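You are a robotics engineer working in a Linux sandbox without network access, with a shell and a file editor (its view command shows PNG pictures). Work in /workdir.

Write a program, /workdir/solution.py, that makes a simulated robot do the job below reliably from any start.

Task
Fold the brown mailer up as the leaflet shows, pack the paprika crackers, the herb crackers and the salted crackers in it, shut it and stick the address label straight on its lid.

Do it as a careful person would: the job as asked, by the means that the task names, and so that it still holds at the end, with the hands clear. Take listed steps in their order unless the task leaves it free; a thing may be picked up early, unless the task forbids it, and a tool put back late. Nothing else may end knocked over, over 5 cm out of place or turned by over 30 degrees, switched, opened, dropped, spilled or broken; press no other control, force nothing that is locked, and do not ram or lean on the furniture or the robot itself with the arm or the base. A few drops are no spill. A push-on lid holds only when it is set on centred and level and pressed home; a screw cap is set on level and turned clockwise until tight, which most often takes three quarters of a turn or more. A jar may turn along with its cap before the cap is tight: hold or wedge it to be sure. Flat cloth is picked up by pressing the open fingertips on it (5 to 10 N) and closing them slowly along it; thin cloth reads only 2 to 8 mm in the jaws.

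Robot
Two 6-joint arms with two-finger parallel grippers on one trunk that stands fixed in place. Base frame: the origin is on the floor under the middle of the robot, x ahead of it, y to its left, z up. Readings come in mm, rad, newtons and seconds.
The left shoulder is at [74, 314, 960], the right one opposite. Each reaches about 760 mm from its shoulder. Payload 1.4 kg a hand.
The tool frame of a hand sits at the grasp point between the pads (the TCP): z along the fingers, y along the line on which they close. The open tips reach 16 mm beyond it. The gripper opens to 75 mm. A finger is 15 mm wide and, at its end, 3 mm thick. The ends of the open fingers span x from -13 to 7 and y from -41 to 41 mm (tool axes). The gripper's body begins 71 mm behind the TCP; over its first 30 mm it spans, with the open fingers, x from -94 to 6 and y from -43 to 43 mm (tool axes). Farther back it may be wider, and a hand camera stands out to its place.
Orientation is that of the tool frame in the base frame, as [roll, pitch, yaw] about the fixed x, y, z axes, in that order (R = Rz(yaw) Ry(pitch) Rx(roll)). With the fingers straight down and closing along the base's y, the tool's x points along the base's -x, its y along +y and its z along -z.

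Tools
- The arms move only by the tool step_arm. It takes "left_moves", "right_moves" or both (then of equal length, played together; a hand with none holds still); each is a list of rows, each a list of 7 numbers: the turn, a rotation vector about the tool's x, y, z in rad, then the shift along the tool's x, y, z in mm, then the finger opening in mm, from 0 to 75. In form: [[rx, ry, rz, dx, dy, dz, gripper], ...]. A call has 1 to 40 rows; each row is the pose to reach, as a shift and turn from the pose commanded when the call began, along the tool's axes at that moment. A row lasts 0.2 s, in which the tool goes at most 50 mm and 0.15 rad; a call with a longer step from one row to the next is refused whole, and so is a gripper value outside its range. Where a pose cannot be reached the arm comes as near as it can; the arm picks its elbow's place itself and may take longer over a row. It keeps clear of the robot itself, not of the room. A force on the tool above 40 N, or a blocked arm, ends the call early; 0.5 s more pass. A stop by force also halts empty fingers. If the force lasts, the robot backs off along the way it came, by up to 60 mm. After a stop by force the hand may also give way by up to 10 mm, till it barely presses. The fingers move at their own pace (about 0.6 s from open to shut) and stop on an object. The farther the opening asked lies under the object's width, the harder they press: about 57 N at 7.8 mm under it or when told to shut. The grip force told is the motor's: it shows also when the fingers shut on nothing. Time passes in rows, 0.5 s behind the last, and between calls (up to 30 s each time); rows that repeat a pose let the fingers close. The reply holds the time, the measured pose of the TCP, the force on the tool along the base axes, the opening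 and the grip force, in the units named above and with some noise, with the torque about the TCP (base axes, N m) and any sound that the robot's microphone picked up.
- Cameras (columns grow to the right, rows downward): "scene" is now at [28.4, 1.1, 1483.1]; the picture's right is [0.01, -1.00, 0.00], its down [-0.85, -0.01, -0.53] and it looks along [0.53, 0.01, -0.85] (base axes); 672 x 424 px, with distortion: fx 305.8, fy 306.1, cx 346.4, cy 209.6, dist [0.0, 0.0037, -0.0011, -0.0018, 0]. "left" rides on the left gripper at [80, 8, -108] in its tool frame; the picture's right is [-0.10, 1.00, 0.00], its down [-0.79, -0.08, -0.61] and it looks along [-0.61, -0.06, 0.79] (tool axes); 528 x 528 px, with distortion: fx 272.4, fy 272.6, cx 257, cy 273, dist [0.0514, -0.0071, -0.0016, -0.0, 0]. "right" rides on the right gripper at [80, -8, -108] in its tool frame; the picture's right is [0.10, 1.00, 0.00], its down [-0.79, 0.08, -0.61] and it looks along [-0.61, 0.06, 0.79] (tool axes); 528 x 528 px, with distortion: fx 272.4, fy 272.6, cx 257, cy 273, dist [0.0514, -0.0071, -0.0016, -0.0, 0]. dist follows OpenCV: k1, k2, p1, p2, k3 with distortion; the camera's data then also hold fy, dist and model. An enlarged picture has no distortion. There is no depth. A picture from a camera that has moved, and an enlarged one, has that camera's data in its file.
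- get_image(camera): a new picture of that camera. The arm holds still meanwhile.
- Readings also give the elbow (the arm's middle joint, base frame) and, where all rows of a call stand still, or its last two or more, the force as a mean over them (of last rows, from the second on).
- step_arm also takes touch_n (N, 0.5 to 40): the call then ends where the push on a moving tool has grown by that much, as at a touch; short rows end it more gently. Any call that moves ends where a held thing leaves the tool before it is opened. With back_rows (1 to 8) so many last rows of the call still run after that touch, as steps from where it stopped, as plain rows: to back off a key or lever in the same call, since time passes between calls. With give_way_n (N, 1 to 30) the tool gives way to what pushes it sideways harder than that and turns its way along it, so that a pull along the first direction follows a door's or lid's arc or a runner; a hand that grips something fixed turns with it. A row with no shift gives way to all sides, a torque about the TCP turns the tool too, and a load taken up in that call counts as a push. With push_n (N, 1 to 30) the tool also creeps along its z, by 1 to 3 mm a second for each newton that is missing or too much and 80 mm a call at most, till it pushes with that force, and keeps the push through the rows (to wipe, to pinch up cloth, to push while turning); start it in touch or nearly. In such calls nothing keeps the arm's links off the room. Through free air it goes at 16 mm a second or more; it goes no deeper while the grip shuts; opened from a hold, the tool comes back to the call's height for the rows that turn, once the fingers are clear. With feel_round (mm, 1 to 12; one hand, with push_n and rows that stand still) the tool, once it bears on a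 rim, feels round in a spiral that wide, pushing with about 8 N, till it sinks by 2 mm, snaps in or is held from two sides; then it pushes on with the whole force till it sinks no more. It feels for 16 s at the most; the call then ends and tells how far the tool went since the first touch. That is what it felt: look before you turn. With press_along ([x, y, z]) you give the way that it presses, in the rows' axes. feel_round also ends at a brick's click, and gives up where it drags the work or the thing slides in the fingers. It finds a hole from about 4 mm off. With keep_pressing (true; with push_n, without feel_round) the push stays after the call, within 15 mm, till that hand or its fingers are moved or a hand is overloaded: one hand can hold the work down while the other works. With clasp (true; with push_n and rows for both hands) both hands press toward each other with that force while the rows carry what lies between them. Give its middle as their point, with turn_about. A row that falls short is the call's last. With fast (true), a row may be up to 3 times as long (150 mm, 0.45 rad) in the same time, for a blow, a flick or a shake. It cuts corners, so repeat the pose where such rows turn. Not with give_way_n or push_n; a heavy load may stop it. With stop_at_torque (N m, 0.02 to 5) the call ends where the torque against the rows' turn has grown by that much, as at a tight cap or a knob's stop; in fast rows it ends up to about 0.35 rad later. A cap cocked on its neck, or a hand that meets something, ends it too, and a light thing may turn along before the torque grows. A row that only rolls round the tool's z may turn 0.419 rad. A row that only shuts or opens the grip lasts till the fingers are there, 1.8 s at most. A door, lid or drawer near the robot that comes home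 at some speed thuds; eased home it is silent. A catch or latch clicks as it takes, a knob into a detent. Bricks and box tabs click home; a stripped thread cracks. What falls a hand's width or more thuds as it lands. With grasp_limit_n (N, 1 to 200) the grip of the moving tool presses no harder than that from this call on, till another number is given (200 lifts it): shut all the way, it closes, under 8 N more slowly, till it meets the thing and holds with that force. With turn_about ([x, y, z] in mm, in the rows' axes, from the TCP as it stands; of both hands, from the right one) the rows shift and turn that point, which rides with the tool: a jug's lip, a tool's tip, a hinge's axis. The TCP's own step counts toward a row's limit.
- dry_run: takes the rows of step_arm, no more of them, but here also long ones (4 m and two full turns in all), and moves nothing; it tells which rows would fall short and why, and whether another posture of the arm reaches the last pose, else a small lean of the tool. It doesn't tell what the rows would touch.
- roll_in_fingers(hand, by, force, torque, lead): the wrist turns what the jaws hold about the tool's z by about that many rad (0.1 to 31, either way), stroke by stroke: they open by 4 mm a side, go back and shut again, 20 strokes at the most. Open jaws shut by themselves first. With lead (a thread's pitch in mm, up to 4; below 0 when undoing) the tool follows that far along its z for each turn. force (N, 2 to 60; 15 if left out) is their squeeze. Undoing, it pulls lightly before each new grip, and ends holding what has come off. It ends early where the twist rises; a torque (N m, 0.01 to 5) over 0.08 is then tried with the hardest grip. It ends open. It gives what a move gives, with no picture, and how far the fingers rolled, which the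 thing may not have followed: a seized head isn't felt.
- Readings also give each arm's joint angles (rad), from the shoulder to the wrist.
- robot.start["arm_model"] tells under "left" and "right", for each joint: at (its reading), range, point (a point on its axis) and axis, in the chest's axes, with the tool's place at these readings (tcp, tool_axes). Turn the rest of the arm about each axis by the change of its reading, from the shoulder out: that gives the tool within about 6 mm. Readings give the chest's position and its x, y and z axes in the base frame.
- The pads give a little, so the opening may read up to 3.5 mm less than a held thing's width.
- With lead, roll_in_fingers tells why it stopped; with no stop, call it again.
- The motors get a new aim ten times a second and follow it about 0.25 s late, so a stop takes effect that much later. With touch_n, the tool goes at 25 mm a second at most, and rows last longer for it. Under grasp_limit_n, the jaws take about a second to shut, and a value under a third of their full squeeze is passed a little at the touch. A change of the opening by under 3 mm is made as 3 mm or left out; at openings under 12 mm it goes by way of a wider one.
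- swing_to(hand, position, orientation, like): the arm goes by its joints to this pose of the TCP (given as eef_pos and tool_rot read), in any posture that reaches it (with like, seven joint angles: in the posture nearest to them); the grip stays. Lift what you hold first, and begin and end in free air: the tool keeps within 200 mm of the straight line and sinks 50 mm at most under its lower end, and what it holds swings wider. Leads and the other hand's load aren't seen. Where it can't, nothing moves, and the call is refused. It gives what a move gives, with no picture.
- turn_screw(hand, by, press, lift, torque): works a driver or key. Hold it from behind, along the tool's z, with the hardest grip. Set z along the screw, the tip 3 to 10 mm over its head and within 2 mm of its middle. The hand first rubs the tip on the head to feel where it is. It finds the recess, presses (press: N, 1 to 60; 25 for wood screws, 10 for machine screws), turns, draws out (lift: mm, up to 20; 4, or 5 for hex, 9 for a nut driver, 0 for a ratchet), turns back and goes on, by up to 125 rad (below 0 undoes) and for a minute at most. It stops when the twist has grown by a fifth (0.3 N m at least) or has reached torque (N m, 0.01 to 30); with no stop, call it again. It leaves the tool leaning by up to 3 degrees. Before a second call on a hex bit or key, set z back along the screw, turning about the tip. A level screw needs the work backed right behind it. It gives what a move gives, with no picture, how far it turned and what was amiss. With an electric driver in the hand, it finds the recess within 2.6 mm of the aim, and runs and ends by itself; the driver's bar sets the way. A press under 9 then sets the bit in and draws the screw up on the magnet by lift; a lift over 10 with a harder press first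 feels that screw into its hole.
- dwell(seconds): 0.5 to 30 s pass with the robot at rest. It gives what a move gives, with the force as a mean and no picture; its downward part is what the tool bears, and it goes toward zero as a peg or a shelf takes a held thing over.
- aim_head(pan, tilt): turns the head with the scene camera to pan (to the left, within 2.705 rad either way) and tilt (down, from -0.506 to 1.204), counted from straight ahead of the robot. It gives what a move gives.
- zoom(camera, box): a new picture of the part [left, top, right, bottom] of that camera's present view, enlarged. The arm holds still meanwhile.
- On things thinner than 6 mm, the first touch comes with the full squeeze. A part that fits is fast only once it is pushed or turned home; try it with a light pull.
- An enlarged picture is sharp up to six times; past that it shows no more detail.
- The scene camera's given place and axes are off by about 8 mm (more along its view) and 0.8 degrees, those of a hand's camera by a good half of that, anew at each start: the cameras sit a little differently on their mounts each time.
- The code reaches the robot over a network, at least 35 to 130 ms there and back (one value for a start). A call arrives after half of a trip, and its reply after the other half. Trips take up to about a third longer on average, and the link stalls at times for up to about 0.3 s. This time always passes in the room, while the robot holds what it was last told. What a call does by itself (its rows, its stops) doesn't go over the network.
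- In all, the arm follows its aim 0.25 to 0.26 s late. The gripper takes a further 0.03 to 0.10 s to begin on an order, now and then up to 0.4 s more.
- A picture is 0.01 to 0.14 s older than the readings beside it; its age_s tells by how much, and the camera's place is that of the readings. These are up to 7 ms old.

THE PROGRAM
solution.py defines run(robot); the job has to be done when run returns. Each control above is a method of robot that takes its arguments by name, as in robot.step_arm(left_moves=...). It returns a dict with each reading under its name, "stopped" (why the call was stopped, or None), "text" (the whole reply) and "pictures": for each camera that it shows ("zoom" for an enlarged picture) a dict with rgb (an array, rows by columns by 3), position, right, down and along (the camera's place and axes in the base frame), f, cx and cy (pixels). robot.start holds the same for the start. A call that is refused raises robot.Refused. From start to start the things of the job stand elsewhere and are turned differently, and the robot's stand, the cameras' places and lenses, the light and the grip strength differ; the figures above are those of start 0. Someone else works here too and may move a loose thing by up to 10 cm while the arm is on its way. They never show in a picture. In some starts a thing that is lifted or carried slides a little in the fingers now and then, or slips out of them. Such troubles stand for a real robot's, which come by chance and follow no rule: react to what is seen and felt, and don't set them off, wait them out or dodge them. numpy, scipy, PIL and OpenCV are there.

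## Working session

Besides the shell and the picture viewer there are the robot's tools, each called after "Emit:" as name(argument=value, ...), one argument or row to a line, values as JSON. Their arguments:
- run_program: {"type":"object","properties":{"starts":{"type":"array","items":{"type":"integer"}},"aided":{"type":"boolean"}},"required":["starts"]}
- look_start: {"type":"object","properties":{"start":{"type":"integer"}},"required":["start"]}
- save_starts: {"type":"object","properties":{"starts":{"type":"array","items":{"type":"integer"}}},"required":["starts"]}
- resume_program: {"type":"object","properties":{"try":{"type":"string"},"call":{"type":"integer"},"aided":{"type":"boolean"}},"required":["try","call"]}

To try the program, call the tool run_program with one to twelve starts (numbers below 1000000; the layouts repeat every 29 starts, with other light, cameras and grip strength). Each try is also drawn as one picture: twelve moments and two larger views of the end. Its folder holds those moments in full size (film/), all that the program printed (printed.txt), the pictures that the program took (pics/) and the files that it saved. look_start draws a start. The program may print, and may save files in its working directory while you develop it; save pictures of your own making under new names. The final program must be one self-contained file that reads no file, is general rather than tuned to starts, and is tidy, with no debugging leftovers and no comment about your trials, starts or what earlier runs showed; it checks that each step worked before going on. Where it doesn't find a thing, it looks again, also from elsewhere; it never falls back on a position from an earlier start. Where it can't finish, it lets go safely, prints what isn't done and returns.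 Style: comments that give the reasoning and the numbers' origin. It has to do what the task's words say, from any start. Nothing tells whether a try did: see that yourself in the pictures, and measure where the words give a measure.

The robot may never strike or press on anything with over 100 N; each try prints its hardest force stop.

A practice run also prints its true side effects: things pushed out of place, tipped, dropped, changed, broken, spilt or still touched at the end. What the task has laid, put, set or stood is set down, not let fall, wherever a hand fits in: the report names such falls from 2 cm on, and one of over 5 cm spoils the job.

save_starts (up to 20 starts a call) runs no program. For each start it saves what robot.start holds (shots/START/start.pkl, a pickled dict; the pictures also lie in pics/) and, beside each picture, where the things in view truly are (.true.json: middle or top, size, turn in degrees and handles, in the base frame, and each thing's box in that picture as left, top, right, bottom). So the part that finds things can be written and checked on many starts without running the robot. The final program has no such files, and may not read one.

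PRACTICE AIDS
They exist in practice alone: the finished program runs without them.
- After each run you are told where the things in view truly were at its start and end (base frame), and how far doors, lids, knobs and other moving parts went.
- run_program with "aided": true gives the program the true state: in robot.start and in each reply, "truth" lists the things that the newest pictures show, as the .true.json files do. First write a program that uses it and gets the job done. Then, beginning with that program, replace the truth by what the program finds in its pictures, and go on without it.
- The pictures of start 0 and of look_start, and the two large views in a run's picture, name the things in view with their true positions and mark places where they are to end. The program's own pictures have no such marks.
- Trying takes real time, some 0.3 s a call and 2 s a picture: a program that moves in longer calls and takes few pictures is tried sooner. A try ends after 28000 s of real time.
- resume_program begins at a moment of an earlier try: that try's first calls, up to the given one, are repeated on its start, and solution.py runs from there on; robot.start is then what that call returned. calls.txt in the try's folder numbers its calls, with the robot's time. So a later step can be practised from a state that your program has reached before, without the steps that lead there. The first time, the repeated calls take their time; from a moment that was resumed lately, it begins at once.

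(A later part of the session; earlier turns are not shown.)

```bash
cd /workdir; cat m/i_pack.py
```

```text
# ------------------------------------------------------------------ packing

# The boxes lie side by side, clear of the walls where the lid's wings and tuck flap go in.
# The middle one goes first, since the fingers need a free side to open in.
SLOTS = (0, -49, 49)
PACKER = 'left'  # the tray stands on the left


def box_grip(P, R):
    """For a box with the middle of its underside at P: the hand leans back, away from the upright lid."""
    return at(P + R @ [5, 0, 7], R @ rot(Y, -35) @ DOWN, 62)


def slot_grip(y):
    """At the sides the hand rolls inward a little, so that its outer finger clears the wall."""
    return opened(box_grip(np.array([4, y, CARD + 2.5 * abs(np.sign(y))]), rot(X, 7 * np.sign(y))), 0)


def set_in(job, y):
    grip = slot_grip(y)
    job.move(PACKER, shifted(grip, [-25, 0, 100]))
    job.expect_grip(PACKER, 37, 46)
    job.go({PACKER: [shifted(grip, [-20, 0, 70]), shifted(grip, 15 * Z)]}, 20)
    job.go({PACKER: [grip, at(force=-Z)]}, 5)
    # The left wing will lean in by 14 degrees, so the open jaws nudge the left box out of its way.
    P = grip.P - 9 * Y * (y > 0)
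    job.go({PACKER: [at(opening=47)] * 3 + [at(P)] * 2 + [at(P + [-15, 0, 60]), at(P + [-40, 0, 95])]}, 20)


def best_grip(job, box):
    """The better of the two ways round to grip a box (x, y, height of its underside, turn); None if neither does."""
    P, best = job.axes.T @ (box[:3] - job.origin), (None, 8)
    for turn in (0, 180):
        grip = box_grip(P, rot(Z, box[3] + turn - job.place[2]))
        q, room = job.arms[PACKER].solve(job.origin + (grip.P + [[0, 0, 0], [0, 0, 55]]) @ job.axes.T, job.axes @ grip.R)
        score = min(150 * room.min(), 25, hand_gap(grip.P, grip.R, 50, card_points(job.angles, ['base'])) + 8,
                    block_gap(job.arms[PACKER].balls(q[0], 62), TRUNK).min() - 35) - grip.R[0, 0]
        best = max(best, (grip, score), key=lambda pair: pair[1])
    return best[0]


def pull_closer(job, box):
    """A box beyond the grip's reach is raked toward the robot; leaning forward, the arm reaches further."""
    R = rot(Z, (box[3] + 135) % 90 - 45 - job.place[2])
    depth = CRACKERS[0] if abs(cos(box[3])) > 0.7 else CRACKERS[1]
    P = job.axes.T @ (box[:3] - job.origin) + R @ [depth / 2 + 14, 0, 8]
    rake = at(P, R @ rot(Y, -42) @ DOWN, 32)
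    job.move(PACKER, shifted(rake, [-15, 0, 45]))
    job.go({PACKER: [shifted(rake, 16 * Z), rake]}, 8)
    end = shifted(rake, -R[:, 0] * np.clip(box[0] - 535, 40, 130))
    job.go({PACKER: [end, shifted(end, [12, 0, 8]), shifted(end, [12, 0, 60])]}, 12)


def pack_one(job):
    """Pack the next box; one that is out of reach waits till those in front of it are gone."""
    if any(job.holds.values()) or not job.packed:
        if not any(job.holds.values()):
            take_side(job, PACKER)
        bring(job, lambda job: (job.release(), [set_in(job, y) for y in SLOTS], job.release(), hold_lid(job, CLOSER)))
        job.release()
    job.park()
    job.look()
    boxes = {name: job.find_box(name) for name in BOXES if name not in job.packed}
    grips = {name: best_grip(job, box) for name, box in boxes.items()}
    name = next((name for name in grips if grips[name]), None)
    if name is None:
        return pull_closer(job, min(boxes.values(), key=lambda box: box[0]))
    box, grip = boxes[name], grips[name]
    for _ in range(3):
        job.move(PACKER, shifted(grip, 55 * Z))
        seen = job.find_box_below(name, box)
        grip = seen is not None and best_grip(job, seen)
        if not grip:
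            raise Trouble(f'the {name} crackers are no longer where they were')
        box, moved = seen, norm(seen[:2] - box[:2])
        if moved < 15:
            break
    job.go({PACKER: [shifted(grip, 25 * Z), grip]}, 15)
    job.go({PACKER: [opened(grip, 0)] * 2}, grasp_limit_n=12)  # holds 25 g well and does not dent the box
    job.expect_grip(PACKER, 37, 46)
    job.go({PACKER: [at(grip.P + 60 * Z)]}, 20)
    job.arms[PACKER].burden = 45
    slot = next(y for y in SLOTS if y not in job.packed.values())
    set_in(job, slot)
    job.arms[PACKER].burden = 0
    job.packed[name] = slot
    job.park()
    job.check_packed()


# ------------------------------------------------------------------ the lid

HINGE = np.array([WALL_X, 0, CARD / 2 + LID_X - WALL_X])  # of the lid, once the back wall stands
WING_GRIP = 62, 110, 64  # up, y and slant for lid_grip


def hold_lid(job, hand):
    job.look('lid')
    take(job, hand, lid_grip(hand, 'lid', job.angles, 60, 72, 65), 'lid', 36, 80)
    job.go({hand: [lid_grip(hand, 'lid', {}, 60, 72, 65)]})
    job.angles['lid'] = 0


def lid_pinch(hand, y, opening=0, push=0, lid=0):
    """Jaws round the lid from its side, the rear finger close behind it. The closer grips high enough for its
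    camera to pass over the feeder, the other hand low enough to stay clear of the folding tuck flap."""
    up, y, slant = (62, y + 6, 65) if hand == CLOSER else (50, y, 74)
    way = lid_grip(hand, 'lid', {'lid': lid}, up, y, slant, max(0, opening / 2 - 8.5))
    return at(way.P, way.R, opening, -SIDE[hand] * push * Y)


def fold_wing(job, hand):
    """A wing has to rest beyond square to pass inside the side wall, so it is creased and then squeezed flat on the lid."""
    wing = hand + ' wing'
    if job.angles[wing] < 35:
        twist_flap(job, hand, wing, WING_GRIP, 93, -1.5 * Z)
        job.go({hand: [drawn_back(lid_grip(hand, wing, {wing: 25}, *WING_GRIP), 60, 30), lid_pinch(hand, 145, 36)]}, 20, 0.13)
    else:
        job.move(hand, lid_pinch(hand, 150, 36))
    job.look()
    job.go({hand: [lid_pinch(hand, 140, 36), lid_pinch(hand, 112, 36, 1), lid_pinch(hand, 85, 36, 3.5),
                   lid_pinch(hand, 60, 36, 3)]}, 12)
    job.go({hand: [lid_pinch(hand, 60, 18, 1)] * 2 + [lid_pinch(hand, 60)] * 3})
    job.expect_grip(hand, 5, 14)
    job.angles[wing], job.holds[hand] = 172, 'lid and wing'


def lid_axes(slope, tuck):
    """For a lid that slopes up toward the robot: its far crease, the lid's and the tuck flap's direction and outer normal."""
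    along, out = np.array([-cos(slope), 0, sin(slope)]), np.array([sin(slope), 0, cos(slope)])
    return (HINGE + (TUCK_X - LID_X) * along, along, out,
            along * cos(tuck) - out * sin(tuck), along * sin(tuck) + out * cos(tuck))


def across_lid(hand, tilt):
    """Jaws that close along x, tilted toward the robot; leaning aside makes room for the other hand."""
    return rot(Y, -tilt) @ rot(X, -SIDE[hand] * 15) @ rot(Z, -SIDE[hand] * 90) @ DOWN


def knee(hand, slope, tuck, on_lid, on_flap, force=(0, 0, 0)):
    """Astride the tuck flap's crease: one fingertip on the lid, one on the flap, so far from the crease."""
    crease, along, out, flap, flap_out = lid_axes(slope, tuck)
    rear, fore = crease - on_lid * along + CARD / 2 * out, crease + on_flap * flap + CARD / 2 * flap_out
    span = rear - fore
    tilt = max(6, np.degrees(np.arctan2(span[2], span[0])))
    return at(fore + norm(span) / 2 * rot(Y, -tilt) @ X + SIDE[hand] * 12 * Y, across_lid(hand, tilt), norm(span), force)


def fold_tuck(job, hand):
    """The holder lowers the lid; the other hand then bends the tuck flap well past square."""
    holder = other(hand)

    def held(way, newtons, pushed=at(Z)):
        force = -newtons * Z - pushed.load[:3] * [0.5, 0, 0.5]
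        moment = np.cross(way.P - HINGE, force) + np.cross(pushed.P - HINGE, pushed.load[:3])
        return loaded(way, force, -(0.14 + moment[1] / 1000) * Y)  # 0.14 N m keeps the lid's own crease bent
    job.go({holder: [held(lid_pinch(holder, 60, lid=lid), 6) for lid in np.linspace(5, 53, 6)]})
    job.angles['lid'] = 53
    job.look('lid', 'tuck')
    slope, tuck, grip = 90 - job.angles['lid'], job.angles['tuck'], job.aim(holder)
    job.move(hand, drawn_back(knee(hand, slope, tuck, 24, 38), 45))
    job.go({hand: [drawn_back(knee(hand, slope, tuck, 24, 38), 4)]}, 15)
    ways = []
    for angle, on_lid, on_flap, lid_push, flap_push in (
            (tuck, 24, 38, 1, 0), (tuck + 8, 24, 38, 1.5, 2), (55, 24, 38, 1.5, 3), (65, 24, 38, 1.5, 3.5), (75, 24, 38, 1.5, 3.5),
            (85, 26, 38, 1.5, 3), (95, 28, 37, 2, 2.5), (105, 30, 35, 2, 2), (120, 34, 34, 3, 2)):
        _, _, out, _, flap_out = lid_axes(slope, angle)
        ways.append(knee(hand, slope, max(angle, tuck), on_lid, on_flap, -lid_push * out - flap_push * flap_out))
    job.go({hand: ways, holder: [held(grip, 8, way) for way in ways]}, 6)
    job.go({hand: [drawn_back(ways[-1], 60, 60)], holder: [held(grip, 4)]}, 15)
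    job.angles['tuck'] = 53
    job.move(hand)
    grip = lid_pinch(holder, 60, lid=20)
    job.go({holder: [lid_pinch(holder, 60, lid=38), grip]})
    job.go({holder: [opened(shifted(grip, -12 * X), 36)] * 3 + [drawn_back(shifted(grip, -12 * X), 90, 36)]}, 15)
    job.holds[holder] = None
    job.angles.update({'lid': 25, holder + ' wing': 103})


def leave_lid(job, hand):
    job.go({hand: [lid_pinch(hand, 60, 24)] * 2 + [lid_pinch(hand, 90, 30), lid_pinch(hand, 150, 30)]}, 20)
    job.holds[hand], job.angles[hand + ' wing'] = None, 103


def fold_lid_flaps(job, closer):
    """The closer holds the lid at first; the hands then take turns, each holding while it squeezes its wing."""
    second = other(closer)
    bear(job, closer, 5)
    job.look('tuck', 'left wing', 'right wing')
    if job.angles['tuck'] < 28:
        twist_flap(job, second, 'tuck', (TUCK_X - LID_X + 30, 42, 42), 74)
    fold_wing(job, second)
    bear(job, second, 6)
    let_go(job, closer, 30, 75)
    job.look(closer + ' wing')
    fold_wing(job, closer)
    leave_lid(job, closer)
    fold_tuck(job, closer)


def prepare_lid(job):
    job.release()
    job.go({PACKER: [at(opening=30)]}, grasp_limit_n=200)
    hold_lid(job, CLOSER)
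    bring(job, lambda job: (fold_lid_flaps(job, CLOSER), close_lid(job, CLOSER)))
    fold_lid_flaps(job, CLOSER)
    job.park()
    job.look('lid', 'tuck', 'left wing', 'right wing')


def close_lid(job, hand):
    """Pushing the tuck flap toward the lid's hinge folds it without lowering the lid; so it gets behind the front wall."""
    helper, s = other(hand), SIDE[hand]
    slope, tuck = 90 - job.angles['lid'], job.angles['tuck']

    def push(slope, tuck, on_lid, on_flap, ahead, down):
        return knee(hand, slope, tuck, on_lid, on_flap, (ahead, 0, -down))

    def backstop(gap, newtons=0):
        return at([WALL_X + 7.5 + gap, s * 12, 42], rot(Y, -8) @ rot(X, s * 58) @ rot(Z, s * 90) @ DOWN, 0, -newtons * X)

    def press(slope, tilt, on_lid, opening, newtons, gap=0):
        crease, along, out, _, _ = lid_axes(slope, 0)
        P = crease - on_lid * along + (CARD / 2 + gap) * out - opening / 2 * rot(Y, -tilt) @ X + s * 12 * Y
        return at(P, across_lid(hand, tilt), opening, -newtons * out)
    job.move(hand, drawn_back(push(slope, tuck, 24, 40, 0, 0), 40))
    job.go({hand: [drawn_back(push(slope, tuck, 24, 40, 0, 0), 4)]}, 20)
    job.go({hand: [push(slope, tuck, 24, 40, 0, 1), push(slope / 2 + 19, tuck + 8, 24, 40, 0, 2),
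                   push(38, tuck + 12, 24, 40, 0, 2)]}, 8)
    job.angles.update(lid=54, tuck=tuck + 10)
    job.move(helper, backstop(25))
    job.go({helper: [backstop(2)]}, 10)
    stages = ((37, 80, 25, 39, 1, 2), (36, 92, 27, 38, 2.5, 2), (35, 102, 30, 37, 3.5, 1.5), (35, 110, 32, 36, 4.5, 1.5),
              (29, 110, 32, 34, 4.5, 2), (24, 110, 32, 30, 4.5, 2), (19, 108, 30, 25, 4, 2.5))
    job.go({hand: [push(*stage) for stage in stages], helper: [backstop(0, stage[4]) for stage in stages]}, 5)
    job.go({hand: [push(19, 108, 30, 25, 0, 2.5), press(19, 25, 28, 55, 3), press(10, 22, 25, 75, 4), press(0, 22, 22, 75, 6),
                   press(0, 22, 22, 75, 9)], helper: [backstop(0)] * 2 + [backstop(15)]}, 6)
    job.go({hand: [press(0, 22, 22, 75, 0), press(0, 22, 22, 75, 0, 70)]}, 12)
    job.angles.update(lid=90, tuck=89)


def shut(job):
    job.release()
    close_lid(job, CLOSER)
    job.park()
    job.look('lid', 'tuck', 'left wing', 'right wing')


# ------------------------------------------------------------------ the label

CLOSER = LABELLER = 'right'  # the feeder stands on the right
LABEL_SPOT = np.array([2, -20, HINGE[2] + CARD / 2])  # as on the leaflet, beside the print on the lid
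BITE = 25.0  # the fingertips grip this far in front of the label's middle, on the part that overhangs the feeder


def label_grip(middle, axes, tilt):
    return at(middle - BITE * axes[:, 0], axes @ rot(Y, tilt) @ frame(X, Z), 0)


def peel_label(job):
    hand, arm = LABELLER, job.arms[LABELLER]
    for _ in range(3):
        place = job.find_label()
        middle = job.axes.T @ [*(place - job.place)[:2], FEEDER[2]]
        grips = [label_grip(middle, rot(Z, place[2] - job.place[2]), tilt) for tilt in (30, 40, 50, 60)]
        # A flat grip bends the label least, but near the shoulder only a steep one can be reached.
        grip = max(grips, key=lambda way: min(0.15, arm.solve(job.origin + job.axes @ drawn_back(way, 45).P,
                                                              job.axes @ way.R)[1]))
        job.move(hand, drawn_back(grip, 45, 44))
        if norm(job.find_label()[:2] - place[:2]) < 3:
            break
    job.go({hand: [opened(grip, 44)] + [grip] * 3}, 10)
    job.holds[hand] = 'label'
    job.go({hand: [shifted(grip, [-3, 0, 12]), shifted(grip, [-5, 0, 30])]}, 5)
    job.go({hand: [shifted(grip, [-5, 0, 90])]}, 15)


def stick_label(job):
    """The label's far end touches first; the other hand holds it down while the sticky jaws come away."""
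    hand, helper = LABELLER, other(LABELLER)
    grip = label_grip(LABEL_SPOT, np.eye(3), 30)
    finger = at(LABEL_SPOT + [21, 14, 0], rot(X, -50) @ rot(Y, -5) @ rot(Z, -90) @ DOWN, 0)
    job.move(hand, shifted(grip, [5, 0, 75]))
    job.go({hand: [shifted(grip, [8, 0, 36])]}, 8)
    job.go({hand: [shifted(grip, [4, 0, 20]), shifted(grip, [1, 0, 6])]}, 4)
    job.move(helper, shifted(finger, [0, 20, 50]))
    job.go({helper: [shifted(finger, 10 * Z)]}, 15)
    job.go({helper: pressing(finger.P, 9)}, 3)
    job.go({hand: [at(opening=8)] * 2 + [at(grip.P + [-10, 0, 8]), at(grip.P + [-35, 0, 12])]}, 4)
    job.holds[hand] = None
    job.go({hand: [at(grip.P + [-55, -20, 50])], helper: [finger, shifted(finger, 12 * Z)]}, 15)
    job.move(hand)


def press_label(job):
    hand, R = other(LABELLER), rot(X, -20) @ rot(Y, -10) @ DOWN
    job.move(hand, at(LABEL_SPOT + [32, 0, 25], R, 0))
    for x in (32, 16, 0, -16, -32):  # from the end that sticks already
        P = LABEL_SPOT + x * X
        job.go({hand: [at(P + 12 * Z), at(P + 4 * Z)] + pressing(P, 7) + [at(P), at(P + 12 * Z)]}, 12)


def put_label_on(job):
    if job.holds[LABELLER] != 'label':
        job.park()
        job.look()
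        peel_label(job)
    job.arms[LABELLER].burden = 70
    stick_label(job)
    job.arms[LABELLER].burden = 0
    job.labelled = True
    press_label(job)
```

```bash
cd /workdir; cat m/j_track.py m/k_job.py
```

```text
# ------------------------------------------------------------------ following the mailer

# A state of the mailer is its place (x, y, turn) followed by the angles of its panels.
ORDER = list(PANELS)
PARENT = [ORDER.index(panel.parent or 'base') for panel in PANELS.values()]
OUTLINES = [np.pad(panel.outline, ((0, 0), (0, 1))) for panel in PANELS.values()]
PANEL_MAP = np.full((600, 600), -1, np.int8)  # which panel lies at each millimetre of the blank, counted from -300
for index, outline in enumerate(OUTLINES):
    cv2.fillPoly(PANEL_MAP, [np.round(outline[:, 1::-1] + 300).astype(np.int32)], index)
# From, to and step of the angles at which panels are sought; a step moves their far end by some 5 mm.
FOLDS = {'base': (0, 50, 1.5), 'front': (0, 106, 4), 'back': (0, 95, 1.5), 'lid': (-10, 93, 2), 'tuck': (-10, 116, 4),
         'ear': (0, 111, 4), 'outer': (0, 95, 3), 'top': (0, 95, 5), 'inner': (0, 111, 5), 'wing': (-15, 176, 5)}


def panel_at(points):
    cells = np.clip(points + 300.5, 0, 599).astype(np.int16)
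    return PANEL_MAP[cells[..., 0], cells[..., 1]]


def make_rims():
    """Points on the panels' edges: the point, its outward normal, its panel, and whether it lies on a crease."""
    rims = []
    for index, panel in enumerate(PANELS.values()):
        for P, out in zip(*edge_points(panel.outline, 6)):
            beyond = panel_at(P + 1.5 * out)
            if index and (beyond <= index or PARENT[beyond] != index):  # a crease belongs to the outer panel
                rims.append((P, out, index, beyond == PARENT[index]))
    return [np.array(column) for column in zip(*rims)]


EDGE, EDGE_NORMAL, EDGE_PANEL, ON_CREASE = make_rims()


def hanging_on(index):
    """A panel and all that turn with it."""
    found = [index]
    for k in range(index + 1, len(ORDER)):
        found += [k] * (PARENT[k] in found)
    return found


class Sight:
    """A picture of the scene camera's, and how well states of the mailer fit it."""

    def __init__(self, view, hands):
        self.view, self.table_z = view, hands.table_z
        logs = view.logs()
        # The table is the brightest thing; the card's red exceeds its blue by 0.65 more than the table's does.
        brown, weakest = logs[..., 0] - logs[..., 2], logs.min(-1)
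        card = np.clip((brown - np.median(brown[weakest > np.percentile(weakest, 80)]) - 0.36) / 0.2, -1, 1)
        # Nothing is known where an arm may hide the card, or where the shelf under the table has its colour.
        arms = np.zeros(card.shape, np.uint8)
        for hand, arm in hands.arms.items():
            balls = arm.balls(hands.true_joints(hand), hands.width(hand))
            depths = (balls - view.P) @ view.R[:, 2]
            for pixel, radius in zip(view.project(balls), (RADII + 22) * view.focal[0] / depths):
                cv2.circle(arms, tuple(np.clip(pixel, -9999, 9999).astype(int).tolist()), int(radius), 1, -1)
        hidden = cv2.morphologyEx(arms * (card < 0), cv2.MORPH_OPEN, np.ones((4, 4)))
        hidden = cv2.dilate(hidden, np.ones((7, 7)))
        floor = np.array(rectangle(hands.edge_x - 150, hands.edge_x - 5, -700, 700))
        below = cv2.fillPoly(np.zeros_like(arms), [view.project(np.c_[floor, [self.table_z] * 4]).astype(np.int32)], 1)
        self.card = np.where(hidden | below, np.nan, card).astype(np.float32)
        self.coarse = cv2.resize(np.nan_to_num(self.card), None, fx=0.25, fy=0.25, interpolation=cv2.INTER_AREA)
        # The squared slopes of the brightness tell how much of an edge there is in any direction.
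        dy, dx = np.gradient(logs.mean(-1))
        self.slopes = cv2.GaussianBlur(np.dstack([dx * dx, 2 * dx * dy, dy * dy]), (0, 0), 1.0)
        self.slopes[np.isnan(self.card)] = np.nan

    def poses(self, states):
        """Turn and shift of each panel in the room, for each of the states."""
        poses = folded(dict(zip(ORDER, states.T[3:]))).values()
        turn = rot(Z, states[:, 2])[:, None]
        origin = np.c_[states[:, :2], np.full(len(states), self.table_z)][:, None]
        return turn @ np.stack([R for R, _ in poses], 1), origin + apply(turn, np.stack([t for _, t in poses], 1))

    def edges(self, states, chosen):
        """Of the chosen edge points: pixel, normal, how far the card's thickness reaches, length (all in pixels),
        and what lies just beyond them: nothing (0), more card (1), or card in front (2)."""
        R, t = self.poses(states)
        Re, view = R[:, EDGE_PANEL[chosen]], self.view
        P = apply(Re, EDGE[chosen]) + t[:, EDGE_PANEL[chosen]]
        pixels, outward = view.project(P), apply(Re, EDGE_NORMAL[chosen])
        along = view.project(P + np.cross(Re[..., 2], outward)) - pixels
        out = unit(along[..., ::-1] * [-1, 1] + 1e-9)
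        out *= np.sign(((view.project(P + outward) - pixels) * out).sum(-1) + 1e-9)[..., None]
        scale = view.focal[0] / ((P - view.P) @ view.R[:, 2])
        thick = CARD / 2 * np.where(ON_CREASE[chosen], scale, np.abs(((view.project(P + Re[..., 2]) - pixels) * out).sum(-1)))
        # Follow the line of sight that passes 2.5 mm outside the edge, in each panel's own frame.
        ray = (P + 2.5 * out @ view.R[:, :2].T - view.P).astype(np.float32)[:, None] @ R.astype(np.float32)
        eye = ((view.P - t)[..., None, :] @ R).astype(np.float32)
        share = -eye[..., 2] / (ray[..., 2] + 1e-6)
        met = panel_at(eye[..., :2] + share[..., None] * ray[..., :2]) == np.arange(len(ORDER))[:, None]
        nearest = np.where(met, share, 9).min(1)
        return pixels, out, thick, 6 * norm(along), (nearest < 9) + 1 * (nearest < 0.9965)

    def evidence(self, pixels, out, thick, beyond, width):
        """From 0 to 1: an outline shows as the end of the card's colour, an edge over more card as any sharp line."""
        inside, outside = (sample(self.card, pixels + (thick + k)[..., None] * out) for k in (-width, width))
        squares = np.stack([out[..., 0] ** 2, out[..., 0] * out[..., 1], out[..., 1] ** 2], -1)
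        sharp = np.sqrt(np.abs((sample(self.slopes, pixels) * squares).sum(-1)))
        return np.select([beyond == 0, beyond == 1], [(inside - outside) / 2, sharp / (sharp + 0.05)], np.nan)

    def silhouettes(self, states):
        R, t = self.poses(states)
        corners = [np.round(self.view.project(outline @ transposed(R[:, k]) + t[:, k, None]) * 4 - 6).astype(np.int32)
                   for k, outline in enumerate(OUTLINES)]
        masks = np.zeros((len(states),) + self.coarse.shape, np.uint8)
        for k, mask in enumerate(masks):
            for outline in corners:
                cv2.fillPoly(mask, [outline[k]], 1, shift=4)
        return masks

    def scores(self, states, panels=None):
        """Card-coloured area that the states cover, plus the length of these panels' edges that show.
        If all panels count, edges that fall on one line share what that line is worth."""
        chosen = slice(None) if panels is None else np.isin(EDGE_PANEL, panels)
        pixels, out, thick, length, beyond = self.edges(states, chosen)
        shown = self.evidence(pixels, out, thick, beyond, 3) - np.where(ON_CREASE[chosen], 0.25, 0.4)
        if panels is None:
            apart = pixels[:, None] - pixels[:, :, None]
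            across = np.abs((apart * out[:, :, None]).sum(-1))
            same = (across < 5) & (norm(apart) ** 2 - across ** 2 < length[:, None] ** 2 / 4) & (shown > 0)[:, None]
            shown /= np.maximum(1, (same & (np.abs(out @ transposed(out)) > 0.9)).sum(-1) * (shown > 0))
        return (self.silhouettes(states) * self.coarse).sum((1, 2)) * AREA + np.nansum(shown * length, 1)

    def scan(self, state, name, belief, trust):
        """Try one panel at all its angles; to leave the believed one, it has to score more by `trust`."""
        index = ORDER.index(name)
        angles = np.r_[state[3 + index], np.arange(*FOLDS[name.split()[-1]])]
        states = np.tile(state, (len(angles), 1))
        states[:, 3 + index] = angles
        doubt = trust * np.minimum(1, np.abs(angles - belief) / 25)
        rough = self.scores(states, hanging_on(index)) - doubt
        peaks = (rough >= np.roll(rough, 1)) & (rough >= np.roll(rough, -1)) & (rough > rough[0] - 80)
        best = [0] + [k for k in np.argsort(-rough) if peaks[k] and abs(angles[k] - angles[0]) > 3][:3]
        return states[best[np.argmax(self.scores(states[best]) - doubt[best])]] if best[1:] else state

    def fit(self, belief, trust):
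        """`trust` tells for the panels that can move how much their believed angle counts."""
        spread = np.r_[8, 8, 4, [6 if name in trust else 1 for name in ORDER]]
        tried = [self.refine(belief, spread, (20, 12, 6, 3))]
        # Scans at a wrong place mislead, so the second round begins at the believed angles again.
        for afresh in (False, True, False):
            state = before = np.r_[tried[-1][:3], belief[3:]] if afresh else tried[-1]
            for name in trust:
                state = self.scan(state, name, belief[3 + ORDER.index(name)], trust[name])
            if not afresh and (state == before).all():
                break
            tried.append(self.refine(state, spread, (12, 6, 3)))
        doubt = np.minimum(1, np.abs(tried - belief)[:, 3:] / 25) @ [trust.get(name, 0) for name in ORDER]
        return tried[np.argmax(self.scores(np.array(tried)) - doubt)]

    def refine(self, state, spread, reaches):
        """Pull the visible edges onto those found near them; `spread` is how far each value may be off."""
        start = state
        for reach in reaches:
            pixels, out, thick, length, beyond = (value[0] for value in self.edges(state[None], slice(None)))
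            steps = np.arange(-reach - 1, reach + 1.01, 0.5)
            seen = self.evidence(pixels[:, None] + steps[:, None] * out[:, None], out[:, None], thick[:, None],
                                 beyond[:, None], 1.5)
            best = np.argmax(np.nan_to_num(seen) * np.exp(-0.5 * (steps / reach / 1.5) ** 2), 1)
            peak = seen[np.arange(len(seen)), best]
            found = (peak > np.where(ON_CREASE, 0.3, 0.4)) & (np.abs(steps[best]) <= reach)
            near = np.maximum(0, np.nan_to_num(seen - 0.8 * peak[:, None])) * (np.abs(steps - steps[best, None]) <= 3)
            target = (pixels + out * ((near @ steps) / (near.sum(1) + 1e-9))[:, None])[found]
            weight = np.where(beyond == 0, 1, np.where(ON_CREASE, 0.3, 0.6))[found]

            def misses(x):
                R, t = self.poses(state + x)
                there = self.view.project(apply(R[:, EDGE_PANEL[found]], EDGE[found]) + t[:, EDGE_PANEL[found]])
                return np.c_[((there - target) * out[found]).sum(-1) * weight, PRIOR * (state + x - start) / spread]
            state = state + newton_step(misses, len(state), reach / 3, len(state))[0]
        return state

    def share_seen(self, state):
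        """How much of the outline that is in view lies on the card's edge."""
        pixels, out, thick, length, beyond = self.edges(state[None], slice(None))
        seen = self.evidence(pixels, out, thick, beyond, 3)
        counted = (beyond == 0) & np.isfinite(seen)
        return length[counted & (seen > 0.4)].sum() / (length[counted].sum() + 30)

    def search(self, state, name, angles):
        """From far off: the three best states that any place and these angles of one panel give."""
        height, width = self.coarse.shape
        image = np.pad(self.coarse, ((height // 2,) * 2, (width // 2,) * 2))
        P, view, found = np.r_[state[:2], self.table_z + 20], self.view, []
        for angle in angles:
            states = state + np.arange(-48, 49, 4)[:, None] * (np.arange(len(state)) == 2)
            states[:, 3 + ORDER.index(name)] = angle
            peaks = [cv2.minMaxLoc(cv2.matchTemplate(image, mask.astype(np.float32), cv2.TM_CCORR))
                     for mask in self.silhouettes(states)]
            best = np.argmax([peak[1] for peak in peaks])
            pixel = view.project(P) + 4 * np.subtract(peaks[best][3], (width // 2, height // 2))
            ray = view.R @ np.r_[(pixel - view.middle) / view.focal, 1]
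            found.append(np.r_[(view.P + ray * (P[2] - view.P[2]) / ray[2])[:2], states[best, 2:]])
        return np.array(found)


AREA, PRIOR, TRUST = 0.6, 5.0, (12, 60)
# ------------------------------------------------------------------ the job

BOXES = ('paprika', 'herb', 'salted')
HEAD_TILT = 1.03  # rad; shows the table from its edge to the leaflet


class Job(Hands):
    """The hands, and what the cameras have told about the room and the mailer."""

    def __init__(self, robot):
        super().__init__(robot)
        self.scene = None  # the scene camera's whole picture, as last taken
        self.scene_shift, self.scene_turn, self.eyes = np.zeros(3), np.eye(3), None  # calibrated
        self.lead = 'left'  # the hand that begins
        self.rolled, self.packed, self.labelled = set(), {}, False
        self.progress = 0  # how many steps are done

    def corrected(self, picture):
        view = View(picture)
        view.P, view.R = view.P + self.scene_shift, self.scene_turn @ view.R
        return view

    def overview(self):
        self.scene = self.corrected(self.robot.get_image(camera='scene')['pictures']['scene'])
        return self.scene

    def zoom_on(self, points, margin=0):
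        """An enlarged scene picture that shows these points of the room."""
        pixels = self.scene.project(np.vstack([points + shift for shift in grid((-margin, margin), (-margin, margin), 0)]))
        size = self.scene.size
        half = size * np.clip((np.ptp(pixels, axis=0) / size).max(), 1 / 6, 1) / 2  # beyond six times there is no more detail
        middle = np.clip((pixels.min(0) + pixels.max(0)) / 2, half, size - half)
        return self.corrected(self.robot.zoom(camera='scene', box=np.r_[middle - half, middle + half].tolist())['pictures']['zoom'])

    def find_blank(self):
        for pan in (0, 0.35, -0.35):
            self.robot.aim_head(pan=pan, tilt=HEAD_TILT)
            place = find_blank(self.overview(), self.table_z)
            if place is not None:
                return place
        raise Trouble('the flat mailer is not to be seen')

    def survey(self):
        """Find everything, and calibrate the arms and cameras on the blank."""
        for hand in sorted(SIDE, key=lambda hand: -SIDE[hand] * self.reply[hand + '_eef_pos'][1]):
            self.swing(hand, park_joints(SIDE[hand]))
        self.scene_shift, self.scene_turn = np.zeros(3), np.eye(3)
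        self.place = self.find_blank()
        self.find_things()
        before = self.zoom_on(self.card() @ self.axes.T + self.origin, 35)
        mounts = {hand: camera_mount(self.robot.start, hand) for hand in SIDE}
        shots, drags = {hand: [] for hand in SIDE}, {hand: [] for hand in SIDE}
        for hand in SIDE:
            for q in viewpoints(self, hand, View(self.robot.start['pictures'][hand]), mounts[hand], 11):
                rows = self.transit_rows(hand, self.waypoint(hand, q, 75))
                self.play({hand: rows + rows[-1:]})
                shots[hand].append(View(self.robot.get_image(camera=hand)['pictures'][hand]))
                drags[hand].append(rows[-1].drag)
            self.move(hand)
        if norm(find_blank(self.overview(), self.table_z) - self.place) > 8:
            raise Trouble('the blank was moved during the calibration')
        fit = Calibration(self.place, mounts, before, shots, {hand: np.array(drags[hand]) for hand in SIDE})
        if not fit.solve():
            raise Trouble('the calibration does not fit')
        self.scene_shift, self.scene_turn, self.place, self.table_z = fit.room(fit.x)
        self.eyes = {hand: fit.arm(hand, fit.x)[4:] for hand in SIDE}
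        for hand, arm in self.arms.items():
            arm.offset, arm.sag, arm.shift, arm.tilt = fit.arm(hand, fit.x)[:4]
            arm.rest_at(arm.row.command, arm.row.opening)
        self.overview()
        self.find_things()
        self.lead = choose_lead(self)

    def find_things(self):
        """The table's edge, and the obstacles on it. The leaflet stands at least 50 mm behind the blank."""
        self.edge_x = find_table_edge(self.scene, self.table_z)
        if self.edge_x is None:
            raise Trouble("the table's edge is not to be seen")
        behind = (self.card() @ self.axes.T + self.origin)[:, 0].max() + 45
        self.things['leaflet'] = Block(np.array([behind + 100, self.place[1], self.table_z + 150]), np.eye(3),
                                       np.array([100, 240, 150]))
        self.locate_tray()
        self.locate_feeder(find_feeder(self.scene, self.table_z, self.edge_x))

    def locate_tray(self):
        place = find_tray(self.scene, self.table_z, self.edge_x)
        if place is not None:
            self.things['tray'] = Block(np.array([*place[:2], self.table_z + TRAY[2] / 2]), rot(Z, place[2]), TRAY / 2)

    def locate_feeder(self, label):
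        if label is not None:
            axes, length = rot(Z, label[2]), LABEL[0] / 2 + FEEDER_BEHIND + FEEDER[0] / 2
            centre = np.array([*label[:2], self.table_z + FEEDER[2] / 2]) + axes[:, 0] * (length - LABEL[0]) / 2
            self.things['feeder'] = Block(centre, axes, np.array([length, *FEEDER[1:]]) / 2)

    def look(self, *doubtful):
        """Update the mailer's place and folds; the doubtful folds may well be other than thought."""
        fixed = {'base'} | {name for name in PANELS for side in self.rolled
                            if name in ('front', 'back') or name.startswith(side) and 'wing' not in name}
        trust = {name: TRUST[0] if name in doubtful else TRUST[1] for name in PANELS if name not in fixed or name == 'base' in doubtful}

        def sight_of(state, margin):
            card = card_points(dict(zip(PANELS, state[3:])))
            return Sight(self.zoom_on(card @ rot(Z, state[2]).T + [*state[:2], self.table_z], margin), self)
        belief = np.r_[self.place, list(self.angles.values())]
        sight = sight_of(belief, 35)
        state = sight.fit(belief, trust)
        for margin in (130, 400):
            self.share = sight.share_seen(state)
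            if self.share > 0.78:
                break
            wide, name = sight_of(belief, margin), 'lid' if self.rolled else 'back'
            states = wide.search(belief, name, np.r_[self.angles[name], 0:91:10])
            states = wide.search(states[wide.scores(states).argmax()], name, np.r_[self.angles[name], 0:91:10])
            states = np.array([wide.fit(state, trust) for state in states[np.argsort(-wide.scores(states))[:3]]])
            state = states[wide.scores(states).argmax()]
            sight = sight_of(state, 35)
            state = sight.fit(state, trust)
        self.share = sight.share_seen(state)
        if self.share < 0.6:
            raise Trouble('the mailer is not to be made out')
        self.place = state[:3]
        self.angles.update(zip(PANELS, state[3:]))

    def look_afresh(self):
        self.look(*ORDER[1:])

    def expect_unmoved(self):
        place = self.place
        self.look()
        if np.abs(self.place - place).max() > 6:
            raise Trouble('the mailer has been moved')

    def expect_grip(self, hand, low=1.3, high=4.5):
        if not low < self.width(hand) < high:
            raise Trouble(f'the {hand} hand has not got what it should hold')

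    def expect_at(self, hand, within):
        if norm(self.waypoint(hand, self.true_joints(hand), 0).P - self.aim(hand).P) > within:
            raise Trouble(f'the {hand} hand has not got where it should be')

    def hears_click(self):
        """Whether something has clicked since this was last asked."""
        heard, self.heard = self.heard, ''
        return 'click' in heard

    def find_box(self, name):
        """x, y, height of the underside and turn of a cracker box: on the tray, else anywhere on the table."""
        tray = self.things.get('tray')
        areas = [(tray.centre[:2], (170, 170))] if tray else []
        areas += [((self.edge_x + x, y), (150, 170)) for x in (120, 360) for y in (300, 60, 540, -180)]
        for middle, half in areas:
            view = self.zoom_on(np.r_[middle, self.table_z][None], max(half))
            place = find_crackers(view, name, self.table_z + TRAY[2], self.edge_x, middle=middle, half=half)
            if place is not None:
                on_tray = tray and block_gap(np.r_[place[:2], tray.centre[2]], tray) < 0
                return np.array([*place[:2], self.table_z + (TRAY[2] - CRACKERS[2] if on_tray else 0), place[2]])
        raise Trouble(f'the {name} crackers are not to be seen')

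    def hand_view(self, hand):
        view = View(self.robot.get_image(camera=hand)['pictures'][hand])
        P, R = self.arms[hand].pose(self.true_joints(hand))
        view.P, view.R = P + R @ self.eyes[hand][0], R @ self.eyes[hand][1]
        return view

    def find_box_below(self, name, box):
        """The box again, from the hand that hovers over it."""
        place = find_crackers(self.hand_view(PACKER), name, box[2] + CRACKERS[2], self.edge_x, middle=box, half=(80, 80))
        return None if place is None else np.array([*place[:2], box[2], place[2]])

    def check_packed(self):
        self.look()

    def find_label(self):
        rough = find_feeder(self.overview(), self.table_z, self.edge_x)
        if rough is not None:
            height = self.table_z + FEEDER[2]
            view = self.zoom_on(np.r_[rough[:2], height][None], 70)
            place, share = fit_rectangle(view, view.logs().mean(-1), rough, LABEL, height)
            if share > 0.6:
                self.locate_feeder(place)
                return place
        raise Trouble('the label is not to be seen')

    def release(self):
        for hand in SIDE:
            if self.holds[hand]:
                let_go(self, hand, 40, 70)
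                self.move(hand)

    def recover(self):
        """Let go of the card, back both hands off along their fingers, park them and look at what there is."""
        for hand, arm in self.arms.items():
            if arm.burden or np.abs(arm.row.q - park_joints(arm.side)).max() < 0.1:
                continue
            try:
                let_go(self, hand, min(75, max(arm.row.opening, self.width(hand) + 24)), 60)
            except Trouble:
                self.holds[hand] = None
        self.angles['base'] = 0
        self.park()
        self.look_afresh()

    def steps(self):
        """The leaflet's steps: name, work, and how to tell that it is done. Within a step, the sides
        are taken in the order that needs the fewest handovers."""
        a, one, two = self.angles, self.lead, other(self.lead)
        steps = [('survey the table', type(self).survey, self.eyes is not None),
                 ('raise the back wall', partial(raise_back, hand=one), a['back'] > 52),
                 ('raise the front wall', partial(raise_front, hand=one), a['front'] > 65)]
        steps += [(f'fold the {hand} ears in', partial(fold_ears, hand=hand),
                   min(a[hand + ' front ear'], a[hand + ' back ear']) > EAR_IN) for hand in (one, two)]
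        raised = sum(a[hand + ' outer'] >= FLAP_UP for hand in SIDE)
        steps += [(f'raise side wall {k + 1}', raise_flap, raised > k) for k in range(2)]
        steps += [(f'roll side wall {k + 1} over', roll_side, len(self.rolled) > k) for k in range(2)]
        steps += [(f'pack cracker box {k + 1}', pack_one, len(self.packed) > k) for k in range(len(BOXES))]
        return steps + [("fold the lid's flaps", prepare_lid, min(a['left wing'], a['right wing']) > 82 and a['tuck'] > 42),
                        ('shut the lid', shut, a['lid'] > 80), ('stick the label on', put_label_on, self.labelled)]


def work_through(job, tries=4):
    left = tries
    while left and job.progress < len(job.steps()):
        name, work, _ = job.steps()[job.progress]
        try:
            work(job)
        except Trouble as trouble:
            print(f'{name}: {trouble}')
            try:
                job.recover()
            except Trouble as trouble:
                print(f'backing off: {trouble}')
        if job.steps()[job.progress][2]:
            job.progress, left = job.progress + 1, tries
        else:
            left -= 1
    job.release()
    job.park()


def run(robot):
    job = Job(robot)
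    work_through(job)
    undone = [name for name, _, _ in job.steps()[job.progress:]]
    print('Not done: ' + ', '.join(undone) if undone else 'The mailer is packed, shut and labelled.')
```

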